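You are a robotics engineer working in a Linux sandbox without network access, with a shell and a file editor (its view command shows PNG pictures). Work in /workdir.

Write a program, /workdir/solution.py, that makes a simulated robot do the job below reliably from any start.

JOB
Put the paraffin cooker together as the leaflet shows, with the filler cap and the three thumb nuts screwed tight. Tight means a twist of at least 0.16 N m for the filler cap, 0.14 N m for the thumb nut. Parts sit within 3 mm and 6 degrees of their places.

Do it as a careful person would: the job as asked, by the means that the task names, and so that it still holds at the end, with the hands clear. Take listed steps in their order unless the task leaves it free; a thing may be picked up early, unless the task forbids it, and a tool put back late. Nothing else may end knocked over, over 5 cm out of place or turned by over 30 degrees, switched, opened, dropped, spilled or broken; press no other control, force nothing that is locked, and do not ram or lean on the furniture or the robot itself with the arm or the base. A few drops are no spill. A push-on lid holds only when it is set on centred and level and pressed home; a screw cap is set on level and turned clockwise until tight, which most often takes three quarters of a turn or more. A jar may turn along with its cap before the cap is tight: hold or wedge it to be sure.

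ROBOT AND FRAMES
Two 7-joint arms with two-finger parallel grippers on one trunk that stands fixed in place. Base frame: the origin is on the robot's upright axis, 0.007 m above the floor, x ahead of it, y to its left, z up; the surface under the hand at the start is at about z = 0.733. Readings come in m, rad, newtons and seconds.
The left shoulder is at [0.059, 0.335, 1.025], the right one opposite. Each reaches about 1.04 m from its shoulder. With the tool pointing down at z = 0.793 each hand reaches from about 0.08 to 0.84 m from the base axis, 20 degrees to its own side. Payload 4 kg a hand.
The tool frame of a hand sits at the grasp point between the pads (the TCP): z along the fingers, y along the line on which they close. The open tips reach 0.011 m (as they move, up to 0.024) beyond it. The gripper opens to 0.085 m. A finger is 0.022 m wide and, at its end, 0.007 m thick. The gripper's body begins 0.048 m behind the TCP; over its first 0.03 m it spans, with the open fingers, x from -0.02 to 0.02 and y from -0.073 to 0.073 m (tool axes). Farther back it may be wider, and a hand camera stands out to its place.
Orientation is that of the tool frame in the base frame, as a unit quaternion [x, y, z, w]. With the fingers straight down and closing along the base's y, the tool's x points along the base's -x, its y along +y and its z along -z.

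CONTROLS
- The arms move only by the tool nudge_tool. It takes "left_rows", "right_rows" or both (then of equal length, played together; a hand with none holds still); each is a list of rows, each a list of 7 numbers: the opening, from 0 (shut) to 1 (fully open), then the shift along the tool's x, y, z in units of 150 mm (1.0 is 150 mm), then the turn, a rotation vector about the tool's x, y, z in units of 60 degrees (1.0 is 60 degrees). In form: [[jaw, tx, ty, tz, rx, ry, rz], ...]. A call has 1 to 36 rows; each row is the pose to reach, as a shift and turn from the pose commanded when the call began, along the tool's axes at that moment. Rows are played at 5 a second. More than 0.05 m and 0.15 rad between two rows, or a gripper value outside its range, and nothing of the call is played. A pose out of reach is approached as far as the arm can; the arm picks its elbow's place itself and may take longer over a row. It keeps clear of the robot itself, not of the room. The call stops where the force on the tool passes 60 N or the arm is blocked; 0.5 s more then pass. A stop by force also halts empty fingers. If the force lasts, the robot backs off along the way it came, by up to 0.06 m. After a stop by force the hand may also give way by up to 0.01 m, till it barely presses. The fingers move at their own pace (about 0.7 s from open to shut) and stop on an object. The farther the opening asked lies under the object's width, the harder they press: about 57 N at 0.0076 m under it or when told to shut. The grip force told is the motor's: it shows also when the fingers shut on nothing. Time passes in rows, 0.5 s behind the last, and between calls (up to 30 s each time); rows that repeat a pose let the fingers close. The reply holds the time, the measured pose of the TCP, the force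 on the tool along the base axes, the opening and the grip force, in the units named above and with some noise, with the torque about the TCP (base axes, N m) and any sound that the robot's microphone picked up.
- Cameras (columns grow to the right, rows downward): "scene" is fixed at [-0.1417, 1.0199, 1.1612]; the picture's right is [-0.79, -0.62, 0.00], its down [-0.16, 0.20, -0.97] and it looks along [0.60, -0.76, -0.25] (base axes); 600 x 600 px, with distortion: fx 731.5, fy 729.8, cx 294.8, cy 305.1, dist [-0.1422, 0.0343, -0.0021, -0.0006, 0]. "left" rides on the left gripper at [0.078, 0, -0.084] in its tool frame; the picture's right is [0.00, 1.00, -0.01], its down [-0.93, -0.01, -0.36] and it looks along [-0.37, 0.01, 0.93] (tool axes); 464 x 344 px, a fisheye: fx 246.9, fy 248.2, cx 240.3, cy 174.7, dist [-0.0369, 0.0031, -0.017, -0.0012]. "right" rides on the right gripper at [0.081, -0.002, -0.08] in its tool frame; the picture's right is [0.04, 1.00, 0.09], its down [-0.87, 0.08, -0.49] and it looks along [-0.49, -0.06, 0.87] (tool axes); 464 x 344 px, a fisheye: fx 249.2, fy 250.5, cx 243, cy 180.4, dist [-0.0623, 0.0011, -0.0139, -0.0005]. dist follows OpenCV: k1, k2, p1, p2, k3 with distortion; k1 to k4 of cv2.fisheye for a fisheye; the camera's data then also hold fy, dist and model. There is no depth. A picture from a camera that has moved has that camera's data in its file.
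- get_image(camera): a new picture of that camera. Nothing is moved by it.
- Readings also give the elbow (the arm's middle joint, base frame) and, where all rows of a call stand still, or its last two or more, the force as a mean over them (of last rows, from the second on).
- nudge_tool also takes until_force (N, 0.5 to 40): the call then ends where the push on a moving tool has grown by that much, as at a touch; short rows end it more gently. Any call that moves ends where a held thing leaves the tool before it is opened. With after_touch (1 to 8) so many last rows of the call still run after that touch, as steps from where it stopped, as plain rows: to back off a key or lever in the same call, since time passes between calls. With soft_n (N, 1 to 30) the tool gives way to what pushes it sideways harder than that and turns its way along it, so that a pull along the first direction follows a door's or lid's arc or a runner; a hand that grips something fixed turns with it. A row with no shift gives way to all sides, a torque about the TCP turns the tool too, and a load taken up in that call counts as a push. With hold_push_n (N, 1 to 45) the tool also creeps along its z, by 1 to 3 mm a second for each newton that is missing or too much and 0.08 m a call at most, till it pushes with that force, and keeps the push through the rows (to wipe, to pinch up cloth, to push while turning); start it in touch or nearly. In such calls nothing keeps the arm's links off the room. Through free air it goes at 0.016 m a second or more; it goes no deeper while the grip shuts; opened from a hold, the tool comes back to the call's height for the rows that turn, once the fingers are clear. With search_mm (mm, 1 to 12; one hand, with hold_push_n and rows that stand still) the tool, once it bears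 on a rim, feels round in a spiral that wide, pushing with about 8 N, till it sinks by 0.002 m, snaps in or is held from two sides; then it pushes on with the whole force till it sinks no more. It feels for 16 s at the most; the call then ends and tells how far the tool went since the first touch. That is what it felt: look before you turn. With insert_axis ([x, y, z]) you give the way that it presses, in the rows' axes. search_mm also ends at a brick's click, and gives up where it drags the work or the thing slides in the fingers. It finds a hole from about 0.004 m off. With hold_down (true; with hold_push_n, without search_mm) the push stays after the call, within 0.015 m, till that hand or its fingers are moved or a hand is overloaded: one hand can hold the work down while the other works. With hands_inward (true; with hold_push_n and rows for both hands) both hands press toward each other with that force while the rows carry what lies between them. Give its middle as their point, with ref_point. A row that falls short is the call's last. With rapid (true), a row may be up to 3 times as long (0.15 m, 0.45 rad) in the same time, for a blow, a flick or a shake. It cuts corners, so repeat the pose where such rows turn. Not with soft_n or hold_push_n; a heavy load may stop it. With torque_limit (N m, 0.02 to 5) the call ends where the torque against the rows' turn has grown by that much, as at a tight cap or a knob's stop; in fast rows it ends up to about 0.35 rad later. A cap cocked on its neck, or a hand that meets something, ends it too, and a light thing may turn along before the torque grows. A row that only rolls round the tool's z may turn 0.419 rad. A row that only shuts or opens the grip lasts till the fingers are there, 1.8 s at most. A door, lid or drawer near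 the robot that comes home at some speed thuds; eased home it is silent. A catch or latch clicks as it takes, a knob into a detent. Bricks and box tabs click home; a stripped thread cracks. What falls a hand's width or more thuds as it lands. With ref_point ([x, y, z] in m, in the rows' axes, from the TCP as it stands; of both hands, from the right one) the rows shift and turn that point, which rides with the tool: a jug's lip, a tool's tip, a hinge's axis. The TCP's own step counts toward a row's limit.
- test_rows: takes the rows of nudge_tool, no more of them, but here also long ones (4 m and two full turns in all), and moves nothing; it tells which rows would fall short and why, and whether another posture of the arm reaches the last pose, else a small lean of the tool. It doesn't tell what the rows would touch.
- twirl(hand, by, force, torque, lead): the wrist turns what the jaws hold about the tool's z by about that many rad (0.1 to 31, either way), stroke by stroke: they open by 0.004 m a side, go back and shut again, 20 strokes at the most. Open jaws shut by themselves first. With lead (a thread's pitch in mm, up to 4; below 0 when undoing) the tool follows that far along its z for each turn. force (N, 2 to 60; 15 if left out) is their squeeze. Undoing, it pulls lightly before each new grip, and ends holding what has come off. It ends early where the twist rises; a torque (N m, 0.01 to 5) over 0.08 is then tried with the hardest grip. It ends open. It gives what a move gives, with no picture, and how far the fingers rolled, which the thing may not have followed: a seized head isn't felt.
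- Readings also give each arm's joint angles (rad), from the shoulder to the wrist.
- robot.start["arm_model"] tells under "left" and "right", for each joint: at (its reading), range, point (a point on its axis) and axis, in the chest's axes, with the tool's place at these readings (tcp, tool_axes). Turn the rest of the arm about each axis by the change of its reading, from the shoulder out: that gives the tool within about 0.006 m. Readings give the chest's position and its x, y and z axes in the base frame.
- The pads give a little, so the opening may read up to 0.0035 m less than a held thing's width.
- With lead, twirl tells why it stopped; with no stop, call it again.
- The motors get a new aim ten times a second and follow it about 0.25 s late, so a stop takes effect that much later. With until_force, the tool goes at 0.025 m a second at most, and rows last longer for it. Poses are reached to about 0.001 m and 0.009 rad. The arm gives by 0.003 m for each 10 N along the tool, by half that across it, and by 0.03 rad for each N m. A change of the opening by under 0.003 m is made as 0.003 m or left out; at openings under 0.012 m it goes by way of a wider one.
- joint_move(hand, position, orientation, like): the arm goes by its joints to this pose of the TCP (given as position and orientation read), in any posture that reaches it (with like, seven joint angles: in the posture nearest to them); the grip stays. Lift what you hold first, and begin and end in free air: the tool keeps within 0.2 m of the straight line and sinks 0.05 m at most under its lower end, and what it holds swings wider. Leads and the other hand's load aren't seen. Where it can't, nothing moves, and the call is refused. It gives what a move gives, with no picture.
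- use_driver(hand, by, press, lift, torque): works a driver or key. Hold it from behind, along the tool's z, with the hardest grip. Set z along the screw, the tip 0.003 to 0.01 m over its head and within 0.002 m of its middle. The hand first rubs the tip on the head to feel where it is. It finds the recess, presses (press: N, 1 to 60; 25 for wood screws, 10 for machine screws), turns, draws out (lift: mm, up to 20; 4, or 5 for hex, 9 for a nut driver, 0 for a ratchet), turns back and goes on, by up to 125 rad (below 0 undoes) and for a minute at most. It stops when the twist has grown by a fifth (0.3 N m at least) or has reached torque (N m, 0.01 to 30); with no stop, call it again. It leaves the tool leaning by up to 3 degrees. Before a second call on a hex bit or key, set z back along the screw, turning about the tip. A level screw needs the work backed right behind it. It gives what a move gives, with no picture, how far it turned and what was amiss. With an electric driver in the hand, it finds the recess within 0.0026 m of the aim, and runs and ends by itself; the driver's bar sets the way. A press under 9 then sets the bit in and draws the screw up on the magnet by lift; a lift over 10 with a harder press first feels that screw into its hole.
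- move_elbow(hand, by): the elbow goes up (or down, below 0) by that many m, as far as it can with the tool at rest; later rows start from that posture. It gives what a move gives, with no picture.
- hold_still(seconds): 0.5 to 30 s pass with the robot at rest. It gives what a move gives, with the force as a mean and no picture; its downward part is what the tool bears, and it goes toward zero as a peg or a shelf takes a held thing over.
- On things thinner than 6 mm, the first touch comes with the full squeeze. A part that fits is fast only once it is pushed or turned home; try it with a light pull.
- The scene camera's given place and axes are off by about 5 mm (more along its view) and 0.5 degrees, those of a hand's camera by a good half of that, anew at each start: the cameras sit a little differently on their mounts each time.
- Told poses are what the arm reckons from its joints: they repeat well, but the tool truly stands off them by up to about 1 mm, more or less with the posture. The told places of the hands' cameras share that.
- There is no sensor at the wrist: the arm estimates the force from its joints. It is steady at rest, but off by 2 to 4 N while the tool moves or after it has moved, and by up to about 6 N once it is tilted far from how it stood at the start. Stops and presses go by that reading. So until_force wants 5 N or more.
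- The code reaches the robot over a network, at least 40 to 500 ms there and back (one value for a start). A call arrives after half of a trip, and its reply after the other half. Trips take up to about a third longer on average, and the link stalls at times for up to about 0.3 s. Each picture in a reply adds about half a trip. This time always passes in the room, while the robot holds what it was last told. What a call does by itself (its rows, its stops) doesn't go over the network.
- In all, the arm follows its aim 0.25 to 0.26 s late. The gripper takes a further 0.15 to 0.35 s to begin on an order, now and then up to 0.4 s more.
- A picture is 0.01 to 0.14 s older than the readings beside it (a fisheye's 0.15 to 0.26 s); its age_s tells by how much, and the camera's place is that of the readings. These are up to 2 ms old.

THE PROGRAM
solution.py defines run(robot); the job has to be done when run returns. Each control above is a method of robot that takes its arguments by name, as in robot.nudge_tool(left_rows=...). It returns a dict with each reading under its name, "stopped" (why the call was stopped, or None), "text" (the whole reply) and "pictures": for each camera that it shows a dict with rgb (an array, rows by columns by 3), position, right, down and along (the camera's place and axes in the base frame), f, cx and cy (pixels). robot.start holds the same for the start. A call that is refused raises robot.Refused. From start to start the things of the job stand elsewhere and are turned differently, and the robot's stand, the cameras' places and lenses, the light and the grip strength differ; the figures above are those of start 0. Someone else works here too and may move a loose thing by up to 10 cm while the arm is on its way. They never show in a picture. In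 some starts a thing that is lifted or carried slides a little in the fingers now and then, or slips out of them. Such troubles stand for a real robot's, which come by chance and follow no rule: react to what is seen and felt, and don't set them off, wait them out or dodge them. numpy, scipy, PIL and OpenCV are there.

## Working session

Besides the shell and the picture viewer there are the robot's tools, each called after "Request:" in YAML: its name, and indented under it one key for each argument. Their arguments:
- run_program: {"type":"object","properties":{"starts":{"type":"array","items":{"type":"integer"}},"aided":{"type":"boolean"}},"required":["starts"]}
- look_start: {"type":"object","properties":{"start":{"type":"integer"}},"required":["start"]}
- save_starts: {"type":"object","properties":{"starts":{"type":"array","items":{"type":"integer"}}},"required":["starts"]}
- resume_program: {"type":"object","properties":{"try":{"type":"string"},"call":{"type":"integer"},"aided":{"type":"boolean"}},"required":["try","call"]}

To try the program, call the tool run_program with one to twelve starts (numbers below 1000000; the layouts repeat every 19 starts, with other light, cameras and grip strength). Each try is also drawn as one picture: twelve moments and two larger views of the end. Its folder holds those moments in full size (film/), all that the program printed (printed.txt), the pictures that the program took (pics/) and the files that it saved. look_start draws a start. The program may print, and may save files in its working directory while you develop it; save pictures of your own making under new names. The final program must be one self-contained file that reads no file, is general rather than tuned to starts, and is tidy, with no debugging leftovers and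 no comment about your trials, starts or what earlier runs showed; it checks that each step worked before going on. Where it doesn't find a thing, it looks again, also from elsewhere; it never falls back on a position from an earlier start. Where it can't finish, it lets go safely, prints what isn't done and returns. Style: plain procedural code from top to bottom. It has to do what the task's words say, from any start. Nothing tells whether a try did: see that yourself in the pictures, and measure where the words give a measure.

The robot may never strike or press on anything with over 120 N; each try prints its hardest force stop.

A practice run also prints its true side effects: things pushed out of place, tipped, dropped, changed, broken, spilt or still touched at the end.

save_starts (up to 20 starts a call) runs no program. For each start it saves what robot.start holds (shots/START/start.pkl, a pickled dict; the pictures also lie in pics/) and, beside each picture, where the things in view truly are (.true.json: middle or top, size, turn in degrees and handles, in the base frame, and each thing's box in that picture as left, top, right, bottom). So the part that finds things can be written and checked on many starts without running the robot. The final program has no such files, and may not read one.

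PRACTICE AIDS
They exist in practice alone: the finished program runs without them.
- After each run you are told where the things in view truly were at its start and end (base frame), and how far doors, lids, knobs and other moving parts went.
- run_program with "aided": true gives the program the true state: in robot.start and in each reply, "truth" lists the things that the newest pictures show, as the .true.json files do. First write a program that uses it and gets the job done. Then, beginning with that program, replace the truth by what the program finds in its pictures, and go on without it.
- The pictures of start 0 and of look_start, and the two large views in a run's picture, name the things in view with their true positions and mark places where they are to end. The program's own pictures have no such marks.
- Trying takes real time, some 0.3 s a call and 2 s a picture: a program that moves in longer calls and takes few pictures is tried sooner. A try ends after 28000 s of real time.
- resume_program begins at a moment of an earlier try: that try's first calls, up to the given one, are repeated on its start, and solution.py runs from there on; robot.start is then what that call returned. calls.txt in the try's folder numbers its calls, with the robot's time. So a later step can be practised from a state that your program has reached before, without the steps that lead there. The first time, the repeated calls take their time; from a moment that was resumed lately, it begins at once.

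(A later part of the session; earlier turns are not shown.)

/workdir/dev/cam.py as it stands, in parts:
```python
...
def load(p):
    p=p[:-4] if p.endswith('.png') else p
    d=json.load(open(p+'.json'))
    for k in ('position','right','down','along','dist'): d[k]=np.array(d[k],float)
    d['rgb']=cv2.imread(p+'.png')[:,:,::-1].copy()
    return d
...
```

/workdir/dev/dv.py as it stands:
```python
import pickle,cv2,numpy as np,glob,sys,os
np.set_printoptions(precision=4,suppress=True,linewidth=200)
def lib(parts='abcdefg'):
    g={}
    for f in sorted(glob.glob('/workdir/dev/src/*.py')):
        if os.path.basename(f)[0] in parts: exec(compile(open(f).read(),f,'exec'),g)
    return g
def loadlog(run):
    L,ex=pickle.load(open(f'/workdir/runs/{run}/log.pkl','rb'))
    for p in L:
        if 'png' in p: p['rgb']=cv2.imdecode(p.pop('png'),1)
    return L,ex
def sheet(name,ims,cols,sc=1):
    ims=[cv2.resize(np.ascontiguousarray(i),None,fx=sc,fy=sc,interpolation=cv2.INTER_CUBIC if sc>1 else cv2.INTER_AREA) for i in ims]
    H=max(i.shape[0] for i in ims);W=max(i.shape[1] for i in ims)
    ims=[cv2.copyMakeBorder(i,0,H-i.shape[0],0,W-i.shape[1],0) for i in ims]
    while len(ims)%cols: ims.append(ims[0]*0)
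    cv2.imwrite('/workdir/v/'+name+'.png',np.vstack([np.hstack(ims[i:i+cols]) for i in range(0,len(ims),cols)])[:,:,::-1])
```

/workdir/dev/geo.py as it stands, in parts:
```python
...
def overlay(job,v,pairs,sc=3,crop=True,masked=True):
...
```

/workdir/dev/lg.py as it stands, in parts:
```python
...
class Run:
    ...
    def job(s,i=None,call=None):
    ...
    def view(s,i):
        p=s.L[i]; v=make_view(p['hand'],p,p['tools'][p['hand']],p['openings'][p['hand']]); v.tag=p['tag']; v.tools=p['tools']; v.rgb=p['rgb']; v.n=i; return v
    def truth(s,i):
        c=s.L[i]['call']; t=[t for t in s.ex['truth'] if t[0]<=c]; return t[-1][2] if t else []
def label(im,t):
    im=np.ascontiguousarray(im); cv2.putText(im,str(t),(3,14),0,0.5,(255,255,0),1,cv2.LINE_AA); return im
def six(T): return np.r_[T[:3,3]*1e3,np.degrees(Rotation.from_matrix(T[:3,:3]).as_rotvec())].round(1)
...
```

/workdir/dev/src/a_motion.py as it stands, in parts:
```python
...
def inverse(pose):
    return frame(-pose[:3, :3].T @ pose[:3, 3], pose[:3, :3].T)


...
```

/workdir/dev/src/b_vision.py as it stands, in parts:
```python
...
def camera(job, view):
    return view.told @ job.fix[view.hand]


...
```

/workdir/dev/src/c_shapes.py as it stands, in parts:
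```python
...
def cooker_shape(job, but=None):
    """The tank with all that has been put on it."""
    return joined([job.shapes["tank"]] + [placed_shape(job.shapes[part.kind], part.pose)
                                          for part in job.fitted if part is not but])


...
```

```bash
cd /workdir/dev; cat logger.py t_drop.py lg.py mk.sh tr.sh ed.py state.py; ls /workdir/runs | tail -30; du -sh /workdir/runs
```

```text
# ---- dev logging
import pickle as _pk, time as _tm, sys as _sys, traceback as _tb
np.set_printoptions(precision=4,suppress=True,linewidth=200)
T0=_tm.time(); LOG=[]; CALLS=[0]; STATES={}; JOB=[]; TRUTH=[]
OUT=open('dbg.txt','w')
def dbg(*a): print(*a,file=OUT,flush=True)
def six(T): return np.r_[T[:3,3]*1e3,np.degrees(Rotation.from_matrix(T[:3,:3]).as_rotvec())].round(1)
def dif(A,B): return ' '.join('%.1f'%x for x in np.r_[(A-B)[:3,3]*1e3,np.degrees(Rotation.from_matrix(A[:3,:3]@B[:3,:3].T).as_rotvec())]).replace('-0.0','0').replace(' 0.0',' 0').join('[]')
def stack():
    f=_sys._getframe(2); n=[]
    while f:
        if f.f_globals is globals() and f.f_code.co_name[0] not in '_<': n.append(f.f_code.co_name)
        f=f.f_back
    return n
def state(job,full=False): return _pk.dumps({k:v for k,v in vars(job).items() if k not in('robot','reply','shapes') and (full or k!='clutter')})
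class _Robot:
    def __init__(s,r): s.r=r; s.start=r.start; s.Refused=r.Refused
    def __getattr__(s,n):
        def _f(**k):
            try: r=getattr(s.r,n)(**k)
            except s.Refused as e: dbg('REFUSED',n,e,stack()); raise
            CALLS[0]+=1
            if r.get('truth') and (not TRUTH or TRUTH[-1][2]!=r['truth']): TRUTH.append((CALLS[0],len(LOG),r['truth']))
            return r
        return _f
def snapshot(job,h):
    rep=job.robot.get_image(camera=h); pic=rep['pictures'][h]
    q=dict(pic); q.pop('rgb'); q['png']=cv2.imencode('.png',pic['rgb'])[1]
    q.update(tag='/'.join(stack()[:3]),hand=h,tools={k:measured(job,k) for k in HANDS},openings={k:job.reply[k+'_opening'] for k in HANDS},clock=job.reply['clock'],state=state(job),call=CALLS[0])
    LOG.append(q)
    v=make_view(h,pic,measured(job,h),job.reply[h+'_opening']); v.n=len(LOG)-1
    return v
def extra(r):
    return {k:str(v).replace('stopped in ','')[:100] for k,v in r.items() if not (k in('text','pictures','truth','clock','arm_model') or k.startswith(('left_','right_','chest','stopped in')) or 'allow a turn' in k or v is None)}
def st(job,h,tag='',*more):
    r=job.reply
    dbg(f"   #{CALLS[0]} {tag} {h[0]} t{r['clock']:.0f} W{_tm.time()-T0:.0f} p",r[h+'_position'],'F',r[h+'_ft_force'],'Tz',r[h+'_ft_torque'][2],'w',r[h+'_opening'],*more,extra(r) or '')
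def _wrap(name):
    def _deco(f):
        g=globals()[name]; globals()[name]=lambda *a,**k: f(g,*a,**k)
    return _deco
@_wrap('play')
def _p(g,job,hand,poses,**k):
    ok=None
    try: ok=g(job,hand,poses,**k); return ok
    finally:
        s=stack()
        if not ok or 'survey' not in s: st(job,hand,'/'.join([n for n in s if n!='move'][:2]),'e',((measured(job,hand)-poses[-1])[:3,3]*1e3).round(1),'' if ok else 'SHORT')
        if ok is False and not job.reply['stopped']: dbg(job.reply['text'][-300:],job.reply[hand+'_joint angles'],dif(measured(job,hand),poses[-1]))
@_wrap('locate')
def _l(g,job,views,shape,guess,*a):
    pose,m=g(job,views,shape,guess,*a); s=stack()
    if s[0].startswith(('see_','check','look_at_seat')) and tuple(a[1])!=(6,4,3): dbg('  ',s[0],shape.name,[v.n for v in views],dif(pose,guess),'%.2f'%support(m),[round(support([k]),2) for k in m],[len(k.points) if k else 0 for k in m])
    return pose,m
@_wrap('see_held')
def _h(g,job,hand,view,*a):
    part=job.held[hand]; before=part.pose.copy(); t=_tm.time()
    ok=None
    try: ok=g(job,hand,view,*a); return ok
    finally:
        back=inverse(job.mount[hand]@job.fix[hand]); big=difference(part.pose,before)
        dbg('   see_held',part.kind,view.n,dif(part.pose,before),*['%.2f'%support([match_edges(job,view,job.shapes[part.kind],back@p,2.0)]) for p in (before,part.pose)],'%.1fs'%(_tm.time()-t),'SLID' if big[0]>0.002 else '','' if ok else 'ALARM')
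@_wrap('inspect')
def _i(g,job,hand):
    part=job.held[hand]; before=part.pose.copy(); t=_tm.time(); dbg('== inspect',CALLS[0],len(LOG))
    g(job,hand); dbg('   INSPECTED',part.kind,len(LOG)-2,dif(part.pose,before),'%.0fs'%(_tm.time()-t))
@_wrap('take_stock')
def _t(g,job):
    dbg('== take_stock',CALLS[0],len(LOG)); old=list(job.loose); tank=job.tank
    g(job); dbg('   tank',six(job.tank),dif(job.tank,tank),'size %.3f'%job.size,[six(f) for f in job.fix.values()],'MISSING' if any(missing(job,k) for k in COUNTS) else '',[k for k in COUNTS if missing(job,k)])
    for p in job.loose:
        if not any(q.kind==p.kind and difference(p.pose,q.pose)[0]<0.005 for q in old): dbg('     ',p.kind,six(p.pose),'%.2f'%p.score)
def _noted(name):
    @_wrap(name)
    def _f(g,job,*a):
        if name in('fit_part','screw','let_go'): STATES[CALLS[0]]=state(job,True)
        dbg('==',name,CALLS[0],len(LOG),*[getattr(x,'kind',None) or (x if isinstance(x,(str,float)) else 'lean %.2f'%np.arccos(-x[2,2]*.9999999) if isinstance(x,np.ndarray) and x.shape==(4,4) else '') for x in a])
        try: return g(job,*a)
        except Trouble as e: dbg('TROUBLE in',name,e); raise
for _n in ('fit_part','pick','put','screw','turn_tank','let_go','seek_tank'): _noted(_n)
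@_wrap('new_job')
def _j(g,robot): JOB.append(g(robot)); return JOB[0]
def _guard(g,robot):
    try: g(_Robot(robot))
    except BaseException: dbg(_tb.format_exc()); raise
    finally:
        STATES[CALLS[0]]=state(JOB[0],True); dbg('END',_tm.time()-T0); _pk.dump((LOG,dict(states=STATES,truth=TRUTH)),open('log.pkl','wb'))
def drop_test(job):
    global LEANS
    for a in (1.6,-1.0):
        try:
            if plan_turning(job,a)[0]<np.inf: t=job.tank; turn_tank(job,a); dbg('TURNED',a,dif(job.tank,t))
        except Trouble as e: dbg('TROUBLE',e); let_go(job)
    rng=np.random.default_rng(int(job.tank[0,3]*1e6)); keep=LEANS
    todo=['nut','nut','cap','spreader','wick','wick','wick','spacer','spacer','narrow sleeve']
    done=[]
    for n,kind in enumerate(todo):
        try:
            flip=kind in('nut','cap','spreader')
            LEANS=(-0.6,-0.45) if flip else keep
            step=[s for s in make_steps(job) if s.kind==kind][0]
            cost,*plan=cheapest(plan_transfer(job,p,p.pose,0.1) for p in job.loose if p.kind==kind)
            LEANS=keep
            if cost==np.inf: continue
            hand,part,grip=plan
            pick(job,hand,part,grip)
            inspect(job,hand)
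            c=part.home[:3,3].copy(); c[2]=job.table
            cands=[np.array([x,y,job.table]) for x in np.arange(.45,.72,.02) for y in SIDE[hand]*np.arange(0,.45,.02)]
            pts=np.concatenate([obstacles(job)]+[d[None] for d in done])
            c=cands[gaps(np.array(cands),pts).argmax()]; done.append(c)
            lean=(1.4 if n!=1 else 1.0) if flip else 0.9 if kind=='narrow sleeve' else 0.3
            travel(job,hand,frame(c+(0.03 if flip or kind=='narrow sleeve' else 0.14 if kind=='wick' else 0.2)*UP,attitude(outward(job,hand,c),lean)))
            if flip: move(job,hand,shifted(measured(job,hand),-0.025*UP),step=0.005,until_force=8)
            job.held[hand]=None; set_jaw(job,hand,0.08); dbg('DROPPED',kind,six(measured(job,hand)))
        except (Trouble,job.robot.Refused) as e:
            LEANS=keep; dbg('TROUBLE',e); let_go(job)
    let_go(job); take_stock(job); let_go(job)
@_wrap('assemble')
def _a(g,job):
    if int(job.robot.start['left_position'][0]*1e4+0.5)%2: dbg('MODE drop'); drop_test(job)
    else: g(job)
_wrap('run')(_guard)
from geo import *
class Run:
    def __init__(s,run):
        s.L,s.ex=loadlog(run); s.run=run
    def job(s,i=None,call=None):
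        d=pickle.loads(s.L[i]['state'] if call is None else s.ex['states'][call]); job=NS(**d); job.shapes=make_shapes(job.size)
        if not hasattr(job,'clutter'):
            ks=[k for k in s.ex['states'] if k<=s.L[i]['call']]
            job.clutter=pickle.loads(s.ex['states'][max(ks)])['clutter'] if ks else np.zeros((0,3))
        p=s.L[i] if call is None else [p for p in s.L if p['call']<=call][-1]
        job.reply={}
        for h in HANDS:
            job.reply[h+'_position']=p['tools'][h][:3,3]; job.reply[h+'_orientation']=Rotation.from_matrix(p['tools'][h][:3,:3]).as_quat(); job.reply[h+'_opening']=p['openings'][h]
        return job
    def view(s,i):
        p=s.L[i]; v=make_view(p['hand'],p,p['tools'][p['hand']],p['openings'][p['hand']]); v.tag=p['tag']; v.tools=p['tools']; v.rgb=p['rgb']; v.n=i; return v
    def truth(s,i):
        c=s.L[i]['call']; t=[t for t in s.ex['truth'] if t[0]<=c]; return t[-1][2] if t else []
def label(im,t):
    im=np.ascontiguousarray(im); cv2.putText(im,str(t),(3,14),0,0.5,(255,255,0),1,cv2.LINE_AA); return im
def six(T): return np.r_[T[:3,3]*1e3,np.degrees(Rotation.from_matrix(T[:3,:3]).as_rotvec())].round(1)
def dif(A,B): return np.r_[(A-B)[:3,3]*1e3,np.degrees(Rotation.from_matrix(A[:3,:3]@B[:3,:3].T).as_rotvec())].round(1)
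NAMES={'wick':'wick','narrow sleeve':'narrow burner sleeve','wide sleeve':'wide burner sleeve','chimney':'cooker chimney','spreader':'flame spreader','stand':'pot stand','spacer':'spacer','cap':'filler cap','nut':'thumb nut','tank':'paraffin cooker tank'}
def near_truth(R,i,kind,c):
    ts=[t for t in R.truth(i) if t['name']==NAMES[kind]]
    if not ts: return None
    t=min(ts,key=lambda t:norm(np.array(t['centre'])-c))
    return t if norm(np.array(t['centre'])-c)<0.03 else None
def tilt(T): return np.degrees(np.arccos(min(1,T[2,2])))
cd /workdir/dev; cat src/*.py logger.py "$@" > ../solution.py; cd /tmp; python -c "
import ast,builtins,symtable
src=open('/workdir/solution.py').read(); g={}; exec(compile(src,'s','exec'),g)
def walk(t):
    for s in t.get_symbols():
        if s.is_global() and s.is_referenced() and s.get_name() not in g and not hasattr(builtins,s.get_name()): print('UNDEFINED',t.get_name(),s.get_name())
    for c in t.get_children(): walk(c)
walk(symtable.symtable(src,'s','exec'))"
# usage: tr.sh run before [max]
grep -v "^right_\|^left_\|^chest\|^left joints\|^right joints" /workdir/runs/$1/dbg.txt | grep -m ${3:-1} -B $2 -E "${4:-TROUBLE|REFUSED}" | sed -E "s/ t[0-9]+ W[0-9]+//; s/the force on the tool changed by as much as was asked.*/FORCE/; s/; the commanded pose.*//; s/  +/ /g; s/, /,/g" | cut -c1-260
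import re
def sub(f,old,new,n=1):
    p='/workdir/dev/src/'+f; s=open(p).read(); assert s.count(old)==n,(f,old,s.count(old)); open(p,'w').write(s.replace(old,new))
def fn(f,name,new):
    p='/workdir/dev/src/'+f; s=open(p).read()
    m=re.search(r'^def '+name+r'\(.*?(?=^\S|\Z)',s,re.S|re.M) if 0 else None
    a=re.search(r'^def '+name+r'\(',s,re.M).start(); b=re.compile(r'\n\n\n\S').search(s,a); b=b.start() if b else len(s.rstrip('\n'))
    new=new.strip('\n')
    open(p,'w').write(s[:a]+new+s[b:] if new else s[:a]+s[b:].lstrip('\n'))
import sys,pickle,base64,zlib
L,ex=pickle.load(open(f'/workdir/runs/{sys.argv[1]}/log.pkl','rb'))
print('import base64,zlib\nSTATE=_pk.loads(zlib.decompress(base64.b64decode(%r)))'%base64.b64encode(zlib.compress(pickle.dumps(ex))))
014_start25
014_start26
014_start27
014_start28
014_start34
014_start36
014_start37
015_start38
015_start39
015_start42
015_start43
015_start44
015_start48
015_start49
015_start50
015_start51
015_start52
015_start53
015_start54
016_start56
016_start57
016_start58
016_start59
016_start60
016_start62
016_start63
016_start64
016_start69
016_start70
016_start72
3.0G	/workdir/runs
```

```bash
cd /workdir/dev; cat geo.py dv.py | head -60; ls ../runs/016_start58; grep -n "^==\|TROUBLE" ../runs/016_start58/dbg.txt | tail -12; awk '/^== screw/{n++} n==2' ../runs/016_start58/dbg.txt | grep -E "#[0-9]+ (screw/persist|screw/)" | sed -E "s/ W[0-9]+//; s/; the commanded pose.*//; s/  +/ /g; s/, /,/g" | awk 'NR%2==1' | cut -c1-220 | head -30
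```

```text
from dv import *
from types import SimpleNamespace as NS
G=lib(); globals().update(G)
def mkjob(L):
    job=NS(mount={},fix={h:np.eye(4) for h in HANDS})
    for h in HANDS:
        Ms=[inverse(p['tools'][h])@frame(p['position'],np.array([p['right'],p['down'],p['along']]).T) for p in L if p['hand']==h]
        job.mount[h]=frame(np.median([m[:3,3] for m in Ms],0),Rotation.from_matrix([m[:3,:3] for m in Ms]).mean().as_matrix()) if Ms else np.eye(4)
    job.views=[]
    for p in L:
        v=make_view(p['hand'],p,p['tools'][p['hand']],p['openings'][p['hand']]); v.tag=p['tag']; v.tools=p['tools']; v.rgb=p['rgb']; v.info=p.get('info'); job.views.append(v)
    return job
def mk(name,rings=(),walls=(),solids=(),lines=()):
    return NS(name=name,rings=np.array(rings,float).reshape(-1,4)/1e3,walls=np.array(walls,float).reshape(-1,5)/1e3,solids=np.array(solids,float).reshape(-1,6)/1e3,lines=np.array(lines,float).reshape(-1,2,3)/1e3)
def one(s,kind,i):
    d=dict(name=s.name,rings=[],walls=[],lines=[],solids=s.solids); d[kind]=[getattr(s,kind)[i]]; return NS(**d)
def bundle(items,P,free,spans):
    """items: (job,view,shapefn(P),placefn(P),keys); P dict; free: dict name->sigma"""
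    names=list(free); P0=dict(P)
    for span in spans:
        J=[];o=[];w=[]
        for job,v,sf,pf,keys in items:
            keys=[k for k in keys if k in free]
            s=sf(P);T=pf(P)
            pert=[(sf(Q),pf(Q)) for Q in ({**P,k:P[k]+free[k]*1e-3} for k in keys)]
            for kind in('rings','walls','lines'):
                for i,a in enumerate(getattr(s,kind)):
                    try: m=match_edges(job,v,one(s,kind,i),T,span,masked=s.name!='pads')
                    except ValueError: m=None
                    if not m: continue
                    j=np.zeros((len(m.points),len(names)),'f4')
                    for k,(s2,T2) in zip(keys,pert):
                        b=getattr(s2,kind)[i];p=m.points.copy()
                        if kind=='lines':
                            t=np.linalg.norm(p-a[0],axis=1)/norm(a[1]-a[0]); p=b[0]+np.outer(t,b[1]-b[0])
                        else:
                            p[:,:2]=b[:2]+(p[:,:2]-a[:2])*b[2]/a[2]
                            if kind=='rings': p[:,2]=b[3]
                        j[:,names.index(k)]=((pixels(v,apply(T2,p))-m.places)*m.normals).sum(1)*1e3
                    J.append(j);o.append(m.offsets);w.append(m.sharp)
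        J=np.concatenate(J);o=np.concatenate(o);w=np.concatenate(w)
        x=np.array([(P[k]-P0[k])/free[k] for k in names]);st=0*x
        for wd in(1,.6,.4,.4):
            W=w**2/(1+((o-J@st)/(wd*span))**2)**2; JW=J.T*W
            st=np.linalg.solve(JW@J+np.eye(len(x)),JW@o-x)
        for k,d in zip(names,st): P[k]+=d*free[k]
    print('n',len(o),'med res',np.median(np.abs(o-J@st)[w>0.5]))
    return P
def overlay(job,v,pairs,sc=3,crop=True,masked=True):
    im=cv2.resize(v.rgb,None,fx=sc,fy=sc,interpolation=cv2.INTER_CUBIC);A=[]
    for s,T in pairs:
        m=match_edges(job,v,s,T,2,masked=masked and s.name!='pads')
        if not m: continue
        for p,o,sh in zip((m.places+0.5)*sc-0.5,m.offsets,m.sharp):
            cv2.circle(im,(int(p[0]*16),int(p[1]*16)),10,(0,80,255) if abs(o)<1 and sh>0.4 else (255,0,0),-1,cv2.LINE_AA,4);A.append(p)
    if crop and A:
        A=np.array(A);lo=np.maximum(A.min(0)-10*sc,0).astype(int);hi=(A.max(0)+10*sc).astype(int);im=im[lo[1]:hi[1],lo[0]:hi[0]]
    return im
def fixof(P,pre): return frame([P[pre+k] for k in 'xyz'],turn([P[pre+k] for k in 'abc']))
import pickle,cv2,numpy as np,glob,sys,os
calls.txt
dbg.txt
film
film.png
log.pkl
pics
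printed.txt
solution.py
578:== pick 637 224 left nut lean 0.00
590:== put 649 229 left nut
607:== screw 663 233 nut
668:== fit_part 725 239 nut
669:== pick 725 239 left nut lean 0.15
680:== put 737 244 left nut
697:== screw 751 248 nut
757:== fit_part 811 254 nut
758:== pick 811 254 left nut lean 0.30
770:== put 825 259 left nut
787:== screw 839 263 nut
847:== let_go 899 269
 #678 screw/persist l t1422 p [0.4924,0.0049,0.9383] F [1.4,0.4,-0.9] Tz 0.02 w 0.0229 e [-0.3 -0.1 -0.6] 
 #681 screw/persist l t1433 p [0.4928,0.0052,0.9388] F [-0.1,1.4,1.4] Tz -0.07 w 0.0224 e [ 0.1 0.2 -0.1] 
 #684 screw/persist l t1445 p [0.492,0.005,0.9388] F [1.0,-2.0,-0.2] Tz 0.06 w 0.0231 e [-0.7 -0. -0.1] 
 #687 screw/persist l t1456 p [0.4927,0.0053,0.9386] F [-2.1,-0.4,1.1] Tz -0.11 w 0.0216 e [ 0. 0.3 -0.3] 
 #690 screw/persist l t1468 p [0.4932,0.0054,0.9387] F [-0.4,0.3,0.2] Tz 0.04 w 0.0231 e [ 0.5 0.4 -0.2] 
 #693 screw/persist l t1480 p [0.4944,0.006,0.9383] F [3.6,-0.9,0.3] Tz -0.08 w 0.0229 e [ 1.7 1. -0.6] 
 #696 screw/persist l t1491 p [0.4918,0.0048,0.9384] F [-0.1,-0.9,1.2] Tz -0.05 w 0.0229 e [-0.9 -0.2 -0.5] 
 #699 screw/persist l t1503 p [0.4925,0.0061,0.9385] F [-3.4,3.8,-0.1] Tz -0.13 w 0.0231 e [-0.2 1.1 -0.4] 
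 #702 screw/persist l t1515 p [0.4943,0.0055,0.9393] F [1.4,1.1,2.0] Tz -0.12 w 0.0216 e [1.6 0.5 0.4] 
 #705 screw/persist l t1527 p [0.4922,0.005,0.9381] F [1.0,0.2,1.0] Tz 0.16 w 0.0231 e [-0.5 -0. -0.8] 
 #708 screw/persist l t1536 p [0.4923,0.0047,0.9389] F [0.2,1.8,2.6] Tz -0.05 w 0.0229 e [-0.4 -0.3 0. ] SHORT {'stopped': 'row 5 (left hand): the torque grew by the amount asked
 #711 screw/persist l t1542 p [0.4924,0.0056,0.9388] F [-2.6,0.0,-0.3] Tz -0.23 w 0.0231 e [-0.3 0.6 -0.1] SHORT {'stopped': 'row 3 (left hand): the torque grew by the amount asked
 #714 screw/persist l t1547 p [0.494,0.0048,0.9391] F [2.6,-1.2,-1.2] Tz -0.63 w 0.0221 e [ 1.3 -0.2 0.2] SHORT {'stopped': 'row 2 (left hand): the torque grew by the amount asked
 #718 screw/persist r t1554 p [0.5058,-0.2254,0.8731] F [-1.6,0.6,2.7] Tz -0.23 w 0.0283 e [ 0.1 -0.1 0.3] 
```

```bash
cd /workdir/runs; cat 016_start58/printed.txt | tail -20; for r in 016_start58 016_start64 016_start60 016_start69; do echo $r; grep -E "#[0-9]+ screw/persist.*torque grew|^== screw|TROUBLE" $r/dbg.txt | sed -E "s/ W[0-9]+ p .*Tz/ Tz/; s/ e \[.*row/ row/; s/\((left|right) hand.*//" | tr '\n' ';'; echo; done; python - <<'E'
import pickle
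for r in ('58','64'):
    L,ex=pickle.load(open(f'/workdir/runs/016_start{r}/log.pkl','rb'))
    for t in ex['truth'][-1][2]:
        if t['name'] in('thumb nut','filler cap','pot stand','paraffin cooker tank'): print({k:v for k,v in t.items() if k not in('box',)})
E
```

```text
cap turned 8.5 stiff 3
Trouble: the wide sleeve slipped out of the fingers.
nut turned 45.3 stiff 3
nut turned 45.2 stiff 3
nut turned 45.0 stiff 3
016_start58
== screw 120 51 cap;   #142 screw/persist l t339 Tz -0.27 w 0.0283 row 3 ;   #145 screw/persist l t344 Tz -0.24 w 0.0289 row 3 ;   #148 screw/persist l t349 Tz -0.33 w 0.0289 row 3 ;TROUBLE in put the wide sleeve slipped out of the fingers;TROUBLE in fit_part the wide sleeve slipped out of the fingers;== screw 663 233 nut;   #708 screw/persist l t1536 Tz -0.05 w 0.0229 row 5 ;   #711 screw/persist l t1542 Tz -0.23 w 0.0231 row 3 ;   #714 screw/persist l t1547 Tz -0.63 w 0.0221 row 2 ;== screw 751 248 nut;   #794 screw/persist r t1780 Tz -0.06 w 0.0231 row 5 ;   #797 screw/persist r t1786 Tz -0.26 w 0.0229 row 2 ;   #800 screw/persist r t1791 Tz -0.49 w 0.0221 row 2 ;== screw 839 263 nut;   #882 screw/persist r t2041 Tz 0.02 w 0.0229 row 5 ;   #885 screw/persist r t2047 Tz -0.1 w 0.0224 row 2 ;   #888 screw/persist r t2052 Tz -0.28 w 0.0221 row 2 ;
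016_start64
== screw 120 51 cap;   #151 screw/persist l t366 Tz -0.01 w 0.0275 row 6 ;   #154 screw/persist l t372 Tz -0.05 w 0.0272 row 3 ;   #157 screw/persist l t376 Tz -0.2 w 0.0272 row 3 ;== screw 577 195 nut;   #619 screw/persist r t1363 Tz -0.18 w 0.0216 row 11 ;   #622 screw/persist r t1370 Tz -0.06 w 0.0224 row 2 ;   #625 screw/persist r t1374 Tz -0.16 w 0.0224 row 2 ;   #628 screw/persist r t1379 Tz -0.06 w 0.0221 row 2 ;== screw 665 210 nut;   #737 screw/persist r t1691 Tz 0.25 w 0.0211 row 4 ;   #740 screw/persist r t1697 Tz -0.29 w 0.0216 row 2 ;   #743 screw/persist r t1702 Tz -0.48 w 0.0208 row 2 ;TROUBLE in pick the nut is no longer where it was;TROUBLE in fit_part the nut is no longer where it was;== screw 869 265 nut;   #921 screw/persist l t2139 Tz -0.26 w 0.0208 row 9 ;   #924 screw/persist l t2146 Tz -0.59 w 0.0208 row 4 ;   #927 screw/persist l t2151 Tz -0.34 w 0.0211 row 2 ;   #930 screw/persist l t2155 Tz -0.65 w 0.0208 row 2 ;
016_start60
== screw 120 51 cap;   #148 screw/persist l t359 Tz -0.12 w 0.0277 row 10 ;   #151 screw/persist l t368 Tz -0.15 w 0.0277 row 2 ;   #154 screw/persist l t373 Tz -0.15 w 0.0277 row 2 ;   #157 screw/persist l t378 Tz -0.27 w 0.0277 row 2 ;TROUBLE in pick the wide sleeve slipped out of the fingers;TROUBLE in fit_part the wide sleeve slipped out of the fingers;TROUBLE in put the spreader slipped out of the fingers;TROUBLE in fit_part the spreader slipped out of the fingers;== screw 816 288 nut;   #852 screw/persist r t1867 Tz -0.19 w 0.0222 row 7 ;   #855 screw/persist r t1874 Tz -0.33 w 0.0215 row 2 ;   #858 screw/persist r t1878 Tz -0.66 w 0.0207 row 2 ;   #861 screw/persist r t1884 Tz -0.52 w 0.0207 row 2 ;TROUBLE in put the nut does not go into its place;TROUBLE in fit_part the nut does not go into its place;==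 screw 1094 367 nut;TROUBLE in screw the fingers did not close on the nut;== screw 1207 407 nut;TROUBLE in screw the fingers did not close on the nut;
016_start69
== screw 120 51 cap;   #144 screw/persist r t314 Tz -0.21 w 0.0288 row 4 ;   #147 screw/persist r t318 Tz -0.09 w 0.0283 row 2 ;   #150 screw/persist r t322 Tz -0.18 w 0.0283 row 2 ;TROUBLE in pick the narrow sleeve slipped out of the fingers;TROUBLE in fit_part the narrow sleeve slipped out of the fingers;== screw 664 232 nut;   #701 screw/persist r t1352 Tz -0.2 w 0.0216 row 7 ;   #704 screw/persist r t1357 Tz 0.16 w 0.0221 row 4 ;   #707 screw/persist r t1363 Tz 0.1 w 0.0221 row 4 ;   #710 screw/persist r t1368 Tz 0.05 w 0.0221 row 4 ;== screw 749 247 nut;   #773 screw/persist l t1521 Tz -0.01 w 0.0216 row 9 ;   #788 screw/persist l t1580 Tz -0.07 w 0.0216 row 12 ;   #791 screw/persist l t1586 Tz -0.16 w 0.0216 row 3 ;   #797 screw/persist l t1603 Tz 0.17 w 0.0223 row 4 ;   #800 screw/persist l t1608 Tz 0.01 w 0.0223 row 4 ;   #803 screw/persist l t1613 Tz -0.05 w 0.0223 row 4 ;TROUBLE in screw the right arm did not get clear of the table;== screw 886 287 nut;TROUBLE in screw the fingers did not close on the nut;== screw 979 327 nut;TROUBLE in screw the fingers did not close on the nut;
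{'name': 'paraffin cooker tank', 'centre': [0.547, -0.063, 0.836], 'size': [0.215, 0.215, 0.172], 'yaw': 157.0, 'tilt': 0, 'foot_top_z': [0.749, 0.922]}
{'name': 'pot stand', 'centre': [0.547, -0.065, 0.914], 'size': [0.173, 0.191, 0.028], 'yaw': 158.0, 'tilt': 0, 'foot_top_z': [0.9, 0.928]}
{'name': 'filler cap', 'centre': [0.58, 0.017, 0.818], 'size': [0.029, 0.029, 0.016], 'yaw': -38.0, 'tilt': 0, 'foot_top_z': [0.81, 0.826]}
{'name': 'paraffin cooker tank', 'centre': [0.713, -0.039, 0.818], 'size': [0.205, 0.205, 0.165], 'yaw': -75.0, 'tilt': 0, 'foot_top_z': [0.736, 0.9]}
{'name': 'pot stand', 'centre': [0.711, -0.037, 0.893], 'size': [0.165, 0.183, 0.027], 'yaw': 45.0, 'tilt': 0, 'foot_top_z': [0.879, 0.907]}
{'name': 'filler cap', 'centre': [0.633, -0.06, 0.801], 'size': [0.028, 0.028, 0.015], 'yaw': -17.0, 'tilt': 0, 'foot_top_z': [0.794, 0.809]}
```

```bash
cd /workdir/runs; python - <<'E'
import pickle
for r in ('58','64','60','69'):
    L,ex=pickle.load(open(f'/workdir/runs/016_start{r}/log.pkl','rb'))
    print(r); last=None
    for c,n,T in ex['truth']:
        st=[t for t in T if t['name']=='pot stand']
        s=[(t['centre'][:2],t['foot_top_z'],t['yaw'],t['tilt']) for t in T if t['name']=='thumb nut' and t['centre'][2]>0.79]
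        if s and s!=last: print(' ',c,n,L[min(n,len(L)-1)]['tag'][-22:],st[0]['foot_top_z'][0] if st else '',s)
        if s: last=s
E
```

```text
58
64
60
69
```

```bash
cd /workdir/runs; python - <<'E'
import pickle
for r in ('58','64','60','69'):
    L,ex=pickle.load(open(f'/workdir/runs/016_start{r}/log.pkl','rb'))
    print(r,len(ex['truth']),[t['name'] for t in ex['truth'][-1][2]]); print({t['name'] for c,n,T in ex['truth'] for t in T})
E
grep -h "look_at_seat nut\|look_at_seat cap\|^== screw" 016_start{58,64,60,69}/dbg.txt | cut -c1-110
```

```text
58 289 ['paraffin cooker tank', 'wick', 'wick', 'wick', 'wick', 'wick', 'wick', 'narrow burner sleeve', 'wide burner sleeve', 'cooker chimney', 'flame spreader', 'pot stand', 'spacer', 'spacer', 'spacer', 'filler cap']
{'paraffin cooker tank', 'wick', 'wide burner sleeve', 'flame spreader', 'filler cap', 'cooker chimney', 'narrow burner sleeve', 'pot stand', 'spacer'}
64 344 ['paraffin cooker tank', 'wick', 'wick', 'wick', 'wick', 'wick', 'wick', 'narrow burner sleeve', 'wide burner sleeve', 'cooker chimney', 'flame spreader', 'pot stand', 'spacer', 'spacer', 'spacer', 'filler cap']
{'paraffin cooker tank', 'wick', 'wide burner sleeve', 'flame spreader', 'filler cap', 'cooker chimney', 'narrow burner sleeve', 'pot stand', 'spacer'}
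60 322 ['paraffin cooker tank', 'wick', 'wick', 'wick', 'wick', 'wick', 'wick', 'narrow burner sleeve', 'wide burner sleeve', 'cooker chimney', 'flame spreader', 'pot stand', 'spacer', 'spacer', 'spacer', 'filler cap']
{'paraffin cooker tank', 'wick', 'wide burner sleeve', 'flame spreader', 'filler cap', 'cooker chimney', 'narrow burner sleeve', 'pot stand', 'spacer'}
69 229 ['paraffin cooker tank', 'wick', 'wick', 'wick', 'wick', 'wick', 'wick', 'narrow burner sleeve', 'wide burner sleeve', 'cooker chimney', 'flame spreader', 'pot stand', 'spacer', 'spacer', 'spacer', 'filler cap']
{'paraffin cooker tank', 'wick', 'wide burner sleeve', 'flame spreader', 'filler cap', 'cooker chimney', 'narrow burner sleeve', 'pot stand', 'spacer'}
   look_at_seat cap [49, 50] [-0.2 -0.7 0 0.3 -0.7 0] 0.67 [0.67, 0.64] [91, 104]
== screw 120 51 cap
   look_at_seat cap [55, 56] [-0.2 -0.5 -2.4 -0.6 -1.7 0] 0.66 [0.63, 0.65] [70, 65]
   look_at_seat nut [231, 232] [0.1 -0.3 -0.3 0.1 0.9 0] 0.73 [0.71, 0.72] [96, 96]
== screw 663 233 nut
   look_at_seat nut [237, 238] [-0.1 -0.2 -0.7 0.3 0.9 0] 0.72 [0.7, 0.71] [97, 96]
   look_at_seat nut [246, 247] [-0.5 0 0.1 -0.4 1.1 0] 0.64 [0.67, 0.59] [103, 103]
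== screw 751 248 nut
   look_at_seat nut [252, 253] [-0.8 -0.1 -0.6 0 1.2 0] 0.72 [0.7, 0.71] [101, 100]
   look_at_seat nut [261, 262] [-0.1 -0.8 -0.4 -0.5 -0.4 0] 0.69 [0.66, 0.69] [101, 93]
== screw 839 263 nut
   look_at_seat nut [267, 268] [-0.4 -0.6 -0.6 0.2 0.4 0] 0.64 [0.61, 0.63] [102, 102]
   look_at_seat cap [49, 50] [0.9 -0.4 0.8 -1.1 0.4 0] 0.70 [0.77, 0.6] [94, 97]
== screw 120 51 cap
   look_at_seat cap [58, 59] [1.1 -0.5 -1.0 0.6 -0.6 0] 0.64 [0.61, 0.64] [90, 74]
   look_at_seat nut [193, 194] [-0.3 0.3 -0.4 0.4 0.4 0] 0.70 [0.66, 0.71] [94, 97]
== screw 577 195 nut
   look_at_seat nut [199, 200] [-0.3 0.3 -0.3 0.2 0.4 0] 0.68 [0.63, 0.69] [92, 95]
   look_at_seat nut [208, 209] [-0.7 -0.5 -0.8 0.3 -0.6 0] 0.71 [0.67, 0.71] [99, 92]
== screw 665 210 nut
   look_at_seat nut [214, 215] [-0.7 0.1 -0.5 0.6 0.1 0] 0.71 [0.66, 0.73] [87, 91]
   look_at_seat nut [263, 264] [-0.3 -0.5 -0.3 -0.3 0.2 0] 0.70 [0.7, 0.66] [91, 85]
== screw 869 265 nut
   look_at_seat nut [272, 273] [-0.2 -0.5 -0.3 0 0.8 0] 0.73 [0.74, 0.68] [87, 87]
   look_at_seat cap [49, 50] [0.7 -0.3 0 -0.5 -0.9 0] 0.65 [0.69, 0.56] [98, 89]
== screw 120 51 cap
   look_at_seat cap [58, 59] [0.6 -0.8 -1.9 0.1 -0.4 0] 0.71 [0.73, 0.64] [59, 57]
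   look_at_seat nut [286, 287] [-0.2 0.2 -2.6 0.3 0.9 0] 0.68 [0.61, 0.71] [92, 92]
== screw 816 288 nut
   look_at_seat nut [292, 293] [-2.2 1.6 1.1 -0.2 0.1 0] 0.07 [0.09, 0.05] [66, 80]
   look_at_seat nut [365, 366] [-0.2 -0.1 -2.1 0.1 -0.3 0] 0.65 [0.62, 0.65] [92, 92]
== screw 1094 367 nut
== screw 1207 407 nut
   look_at_seat cap [49, 50] [0.7 0.2 0.5 0 -1.0 0] 0.65 [0.62, 0.64] [96, 82]
== screw 120 51 cap
   look_at_seat cap [55, 56] [1.0 0.5 -1.5 0.1 -0.3 0] 0.64 [0.65, 0.58] [68, 57]
   look_at_seat nut [230, 231] [-0.5 -0.1 -1.4 -0.5 1.0 0] 0.66 [0.66, 0.62] [94, 92]
== screw 664 232 nut
   look_at_seat nut [236, 237] [0 0.1 -0.6 0.2 0.7 0] 0.70 [0.66, 0.71] [93, 90]
   look_at_seat nut [245, 246] [-0.5 -0.1 -1.5 0.1 0.5 0] 0.72 [0.71, 0.7] [92, 92]
== screw 749 247 nut
== screw 886 287 nut
== screw 979 327 nut
```

```bash
cd /workdir/dev; cat s9.py s4.py | head -30; sed -n 1,20p dv.py; awk '/^== screw 816/{f=1} f' ../runs/016_start60/dbg.txt | grep -v "set_jaw\|screw/persist\|^right_\|^left_\|^chest" | sed -E "s/ t[0-9]+ W[0-9]+//; s/the force on the tool changed by as much as was asked.*/FORCE/; s/; the commanded pose.*//; s/  +/ /g; s/, /,/g" | cut -c1-200 | head -60
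```

```text
from lg import *
ims=[]
for a in sys.argv[1:]:
    r,ii=a.split(':'); R=Run(r)
    for i in map(int,ii.split(',')):
        v=R.view(i); job=R.job(i+2)
        print(i,six(job.tank),[t for t in R.truth(i) if 'tank' in t['name']])
        ims.append(label(overlay(job,v,[(cooker_shape(job),inverse(camera(job,v))@job.tank)],sc=2),f'{r[-7:]} {i}'))
sheet('a',ims,2)
from lg import *
ims=[]
for a in sys.argv[1:]:
    r,ii=a.split(':'); R=Run(r)
    for i in map(int,ii.split(',')):
        v=R.view(i); job=R.job(i); im=v.rgb.copy()
        if v.hand in job.mount:
            for p in project(job,v,job.clutter): cv2.circle(im,(int(p[0]),int(p[1])),0,(255,0,0),-1)
        ims.append(label(im,f'{r[-7:]} {i} {v.tag[:22]}'))
sheet('a',ims,3)
import pickle,cv2,numpy as np,glob,sys,os
np.set_printoptions(precision=4,suppress=True,linewidth=200)
def lib(parts='abcdefg'):
    g={}
    for f in sorted(glob.glob('/workdir/dev/src/*.py')):
        if os.path.basename(f)[0] in parts: exec(compile(open(f).read(),f,'exec'),g)
    return g
def loadlog(run):
    L,ex=pickle.load(open(f'/workdir/runs/{run}/log.pkl','rb'))
    for p in L:
        if 'png' in p: p['rgb']=cv2.imdecode(p.pop('png'),1)
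    return L,ex
def sheet(name,ims,cols,sc=1):
    ims=[cv2.resize(np.ascontiguousarray(i),None,fx=sc,fy=sc,interpolation=cv2.INTER_CUBIC if sc>1 else cv2.INTER_AREA) for i in ims]
    H=max(i.shape[0] for i in ims);W=max(i.shape[1] for i in ims)
    ims=[cv2.copyMakeBorder(i,0,H-i.shape[0],0,W-i.shape[1],0) for i in ims]
    while len(ims)%cols: ims.append(ims[0]*0)
    cv2.imwrite('/workdir/v/'+name+'.png',np.vstack([np.hstack(ims[i:i+cols]) for i in range(0,len(ims),cols)])[:,:,::-1])
== screw 816 288 nut
 #817 park/screw r p [0.3013,-0.6212,1.0805] F [-0.1,-0.2,-0.1] Tz -0.01 w 0.0601 e [ 1.3 -1.2 0.5] 
 #819 travel/reach_cooker l p [0.7282,0.0956,0.8743] F [-1.1,3.6,0.3] Tz 0.32 w 0.0285 e [-0. -0.7 0.6] 
 see_tank tank [288] [0.0 0.2 0.1 0 0 0] 0.53 [0.53] [1467]
 #821 reach_cooker/screw l p [0.73,0.0978,0.8673] F [0.1,0.7,2.9] Tz 0.21 w 0.0285 e [-0.4 0.2 0.5] 
 see_tank tank [289] [0 0.1 0.1 0 0 0] 0.53 [0.53] [1447]
 #823 reach_cooker/screw l p [0.7215,0.0308,0.8479] F [0.0,0.7,0.0] Tz 0.15 w 0.0285 e [ 0.2 0.2 -0.1] 
 #825 travel/reach_cooker r p [0.6019,-0.0657,0.9579] F [-1.2,-0.8,0.7] Tz 0.1 w 0.032 e [ 0.6 0.1 -1.4] 
 see_tank tank [290] [0 -0.1 0 0 0 -0.1] 0.47 [0.47] [1361]
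 #827 reach_cooker/screw r p [0.5991,-0.0671,0.9553] F [0.2,-0.2,0.5] Tz 0.06 w 0.032 e [ 0.2 -0.5 0.8] 
 see_tank tank [291] [0.0 -0.1 -0.1 0 0 -0.1] 0.48 [0.48] [1309]
 #829 reach_cooker/screw r p [0.5981,-0.0664,0.9282] F [0.7,-0.4,1.0] Tz 0.07 w 0.032 e [-0.7 -0.1 -0.8] 
16
right joints allow a turn about the tool's z of: [5.411,-1.396]
 #863 rise/screw r p [0.596,-0.0623,0.9595] F [-0.1,0.0,-0.1] Tz -0.06 w 0.0324 e [0.2 0.2 0.6] 
 #866 park/screw l p [0.2999,0.6201,1.0796] F [0.0,-0.7,-0.4] Tz -0.06 w 0.0281 e [-0.1 0.1 -0.4] 
 #868 travel/look_at_seat r p [0.596,-0.0623,0.9593] F [-0.1,1.0,0.4] Tz 0.02 w 0.0324 e [0. 0.1 0. ] 
 #869 travel/look_from r p [0.5984,-0.066,0.9577] F [1.0,-0.5,1.4] Tz 0.07 w 0.0605 e [-0.4 0.3 -0.1] 
 #871 travel/look_from r p [0.5989,-0.0662,0.9573] F [0.0,0.4,0.4] Tz 0.0 w 0.0605 e [ 0.1 0.1 -0.4] 
 see_tank tank [292,293] [0.7 -0.2 0.2 0 0 0.3] 0.27 [0.26,0.27] [2084,1724]
== seek_tank 872 294 right
 #873 travel/look_from r p [0.6371,-0.0802,0.9661] F [1.2,-0.1,0.5] Tz 0.05 w 0.085 e [ 0.2 -1. -0.3] 
 #875 travel/look_from r p [0.637,-0.0785,0.9671] F [-0.5,0.0,0.3] Tz 0.01 w 0.0503 e [0.1 0.7 0.7] 
 #877 travel/look_from r p [0.6367,-0.0792,0.9659] F [0.4,0.2,1.0] Tz 0.05 w 0.0203 e [-0.2 -0. -0.5] 
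 look_at_seat nut [292,293] [-2.2 1.6 1.1 -0.2 0.1 0] 0.07 [0.09,0.05] [66,80]
== fit_part 878 297 nut
== pick 878 297 right nut lean 0.00
 #879 travel/look_from r p [0.3999,-0.1035,0.9688] F [0.4,-0.1,1.5] Tz 0.02 w 0.0363 e [ 0.3 -0.9 0. ] 
 check_around tank [297] [-0.4 -0.5 -0.1 0 0 0] 0.57 [0.57] [107]
 #881 travel/look_from r p [0.3762,-0.1187,0.8435] F [0.6,0.5,1.4] Tz 0.13 w 0.0363 e [ 0.1 -0.2 -0.2] 
 #883 travel/look_from r p [0.4422,-0.0739,0.83] F [-0.6,0.4,0.1] Tz 0.14 w 0.0363 e [-0.1 -0.3 0.2] 
 see_loose nut [298,299] [-0.7 0.2 -0.6 0 0 0] 0.71 [0.72,0.66] [97,87]
 #885 pick/fit_part r p [0.4418,-0.0729,0.7845] F [-0.3,-0.4,0.7] Tz 0.09 w 0.0363 e [ 0.2 0.5 -0.1] 
 #886 pick/fit_part r p [0.4418,-0.0733,0.7731] F [0.5,0.4,0.9] Tz 0.06 w 0.0363 e [0.2 0.1 0.5] 
 see_loose nut [298,299,300] [0.1 0.1 0.8 0 0 0] 0.70 [0.71,0.62,0.7] [97,88,116]
 #889 rise/pick r p [0.4418,-0.0734,0.7983] F [-1.1,0.3,-1.8] Tz 0.04 w 0.0207 e [-0.1 -0.1 0. ] 
 see_held nut 301 [0.0 0 0 0 0 0] 0.77 0.77 0.0s 
== put 890 302 right nut
 #891 travel/look_from r p [0.6069,-0.0758,0.9588] F [-0.3,-1.2,0.5] Tz 0.0 w 0.0207 e [-0.2 -0.9 -0.7] 
 see_held nut 302 [0.0 0 0 0 0 0] 0.74 0.74 0.0s 
 see_tank tank [302] [0.0 0 0.4 0 0 -0.4] 0.53 [0.53] [1397]
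 #893 put/fit_part r p [0.6058,-0.069,0.9529] F [0.0,0.1,0.9] Tz 0.11 w 0.0207 e [-0.2 -0. -0. ] 
 see_tank tank [303] [-0.1 0.1 0.4 0 0 0] 0.53 [0.53] [1369]
 see_held nut 303 [0.0 0 0 0 0 0] 0.71 0.71 0.0s 
 #895 put/fit_part r p [0.6058,-0.0687,0.9493] F [0.2,-0.5,1.1] Tz 0.1 w 0.0207 e [-0.1 0.3 0.3] 
 #896 put/fit_part r p [0.6062,-0.0688,0.9463] F [0.3,-0.4,1.1] Tz 0.1 w 0.0207 e [0.3 0.2 0.3] 
 #897 put/fit_part r p [0.6061,-0.0688,0.9441] F [0.2,-0.3,1.8] Tz 0.15 w 0.0207 e [0.2 0.2 0.1] 
 #898 lower/put r p [0.6058,-0.0688,0.9393] F [-0.2,-1.3,1.5] Tz 0.05 w 0.0207 e [-0.1 0.2 10.1] SHORT {'stopped': 'row 7 (right hand): FORCE
 #899 lower/put r p [0.6058,-0.0686,0.9393] F [-0.3,-1.1,1.2] Tz 0.07 w 0.0207 e [-0.1 0.4 10.1] SHORT {'stopped': 'row 5 (right hand): FORCE
 #900 put/fit_part r p [0.6056,-0.0692,0.9527] F [0.6,-0.6,-1.0] Tz 0.08 w 0.0207 e [-0.3 -0.2 -0.3] 
== inspect 900 304
 #901 travel/inspect r p [0.4205,-0.0015,1.141] F [0.7,0.0,-0.2] Tz 0.02 w 0.0207 e [ 0.5 -1.5 1. ] 
 #903 travel/inspect l p [0.4199,0.0614,1.0561] F [-1.0,3.4,1.6] Tz 0.34 w 0.0846 e [-0.1 0.1 0.3] 
 #905 travel/inspect r p [0.4198,0.0004,1.1405] F [1.0,-0.3,0.2] Tz -0.04 w 0.0207 e [-0.2 0.4 0.5] 
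 #908 park/inspect l p [0.3005,0.6201,1.0797] F [0.0,-0.7,-1.7] Tz -0.11 w 0.0846 e [ 0.5 0.1 -0.3] 
 INSPECTED nut 304 [-0.1 0 0.2 0 0.8 0] 40s
 #910 travel/look_from r p [0.6062,-0.0676,0.9692] F [-0.6,-0.3,1.1] Tz 0.02 w 0.0207 e [-0.2 1.3 -0.5] 
 see_held nut 306 [0.0 0 0 0 0 0] 0.72 0.72 0.0s 
 see_tank tank [306] [0 0.1 0.4 0 0 0] 0.54 [0.54] [1373]
 #912 put/fit_part r p [0.6063,-0.0692,0.9531] F [0.8,-0.8,0.8] Tz 0.0 w 0.0207 e [-0.3 -0.3 0.2] 
```

```bash
cd /workdir/dev; cat > s9.py <<'E'
from lg import *
ims=[]
for a in sys.argv[1:]:
    r,ii=a.split(':'); R=Run(r)
    for i in map(int,ii.split(',')):
        v=R.view(i); job=R.job(i)
        print(i,six(job.tank),[(t['centre'],t['yaw'],t['tilt']) for t in R.truth(i) if 'tank' in t['name'] or 'stand' in t['name']])
        ims.append(label(overlay(job,v,[(cooker_shape(job),inverse(camera(job,v))@job.tank)],sc=2),f'{r[-7:]} {i}'))
sheet('a',ims,2)
E
python s9.py 016_start60:291,292,295,302
```

```text
291 [682.8 -59.2 746.8  -0.    0.  125. ] [([0.684, -0.058, 0.828], -145.0, 0), ([0.685, -0.057, 0.904], -25.0, 0)]
292 [682.6 -59.  746.4  -0.    0.  125. ] [([0.69, -0.059, 0.828], -143.0, 0), ([0.692, -0.056, 0.904], -23.0, 0)]
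295 [682.6 -59.  746.4  -0.    0.  125. ] [([0.69, -0.059, 0.828], -143.0, 0), ([0.692, -0.056, 0.904], -23.0, 0)]
302 [689.9 -58.6 746.7  -0.   -0.   11.1] [([0.69, -0.059, 0.828], -143.0, 0), ([0.692, -0.056, 0.904], -23.0, 0)]
```

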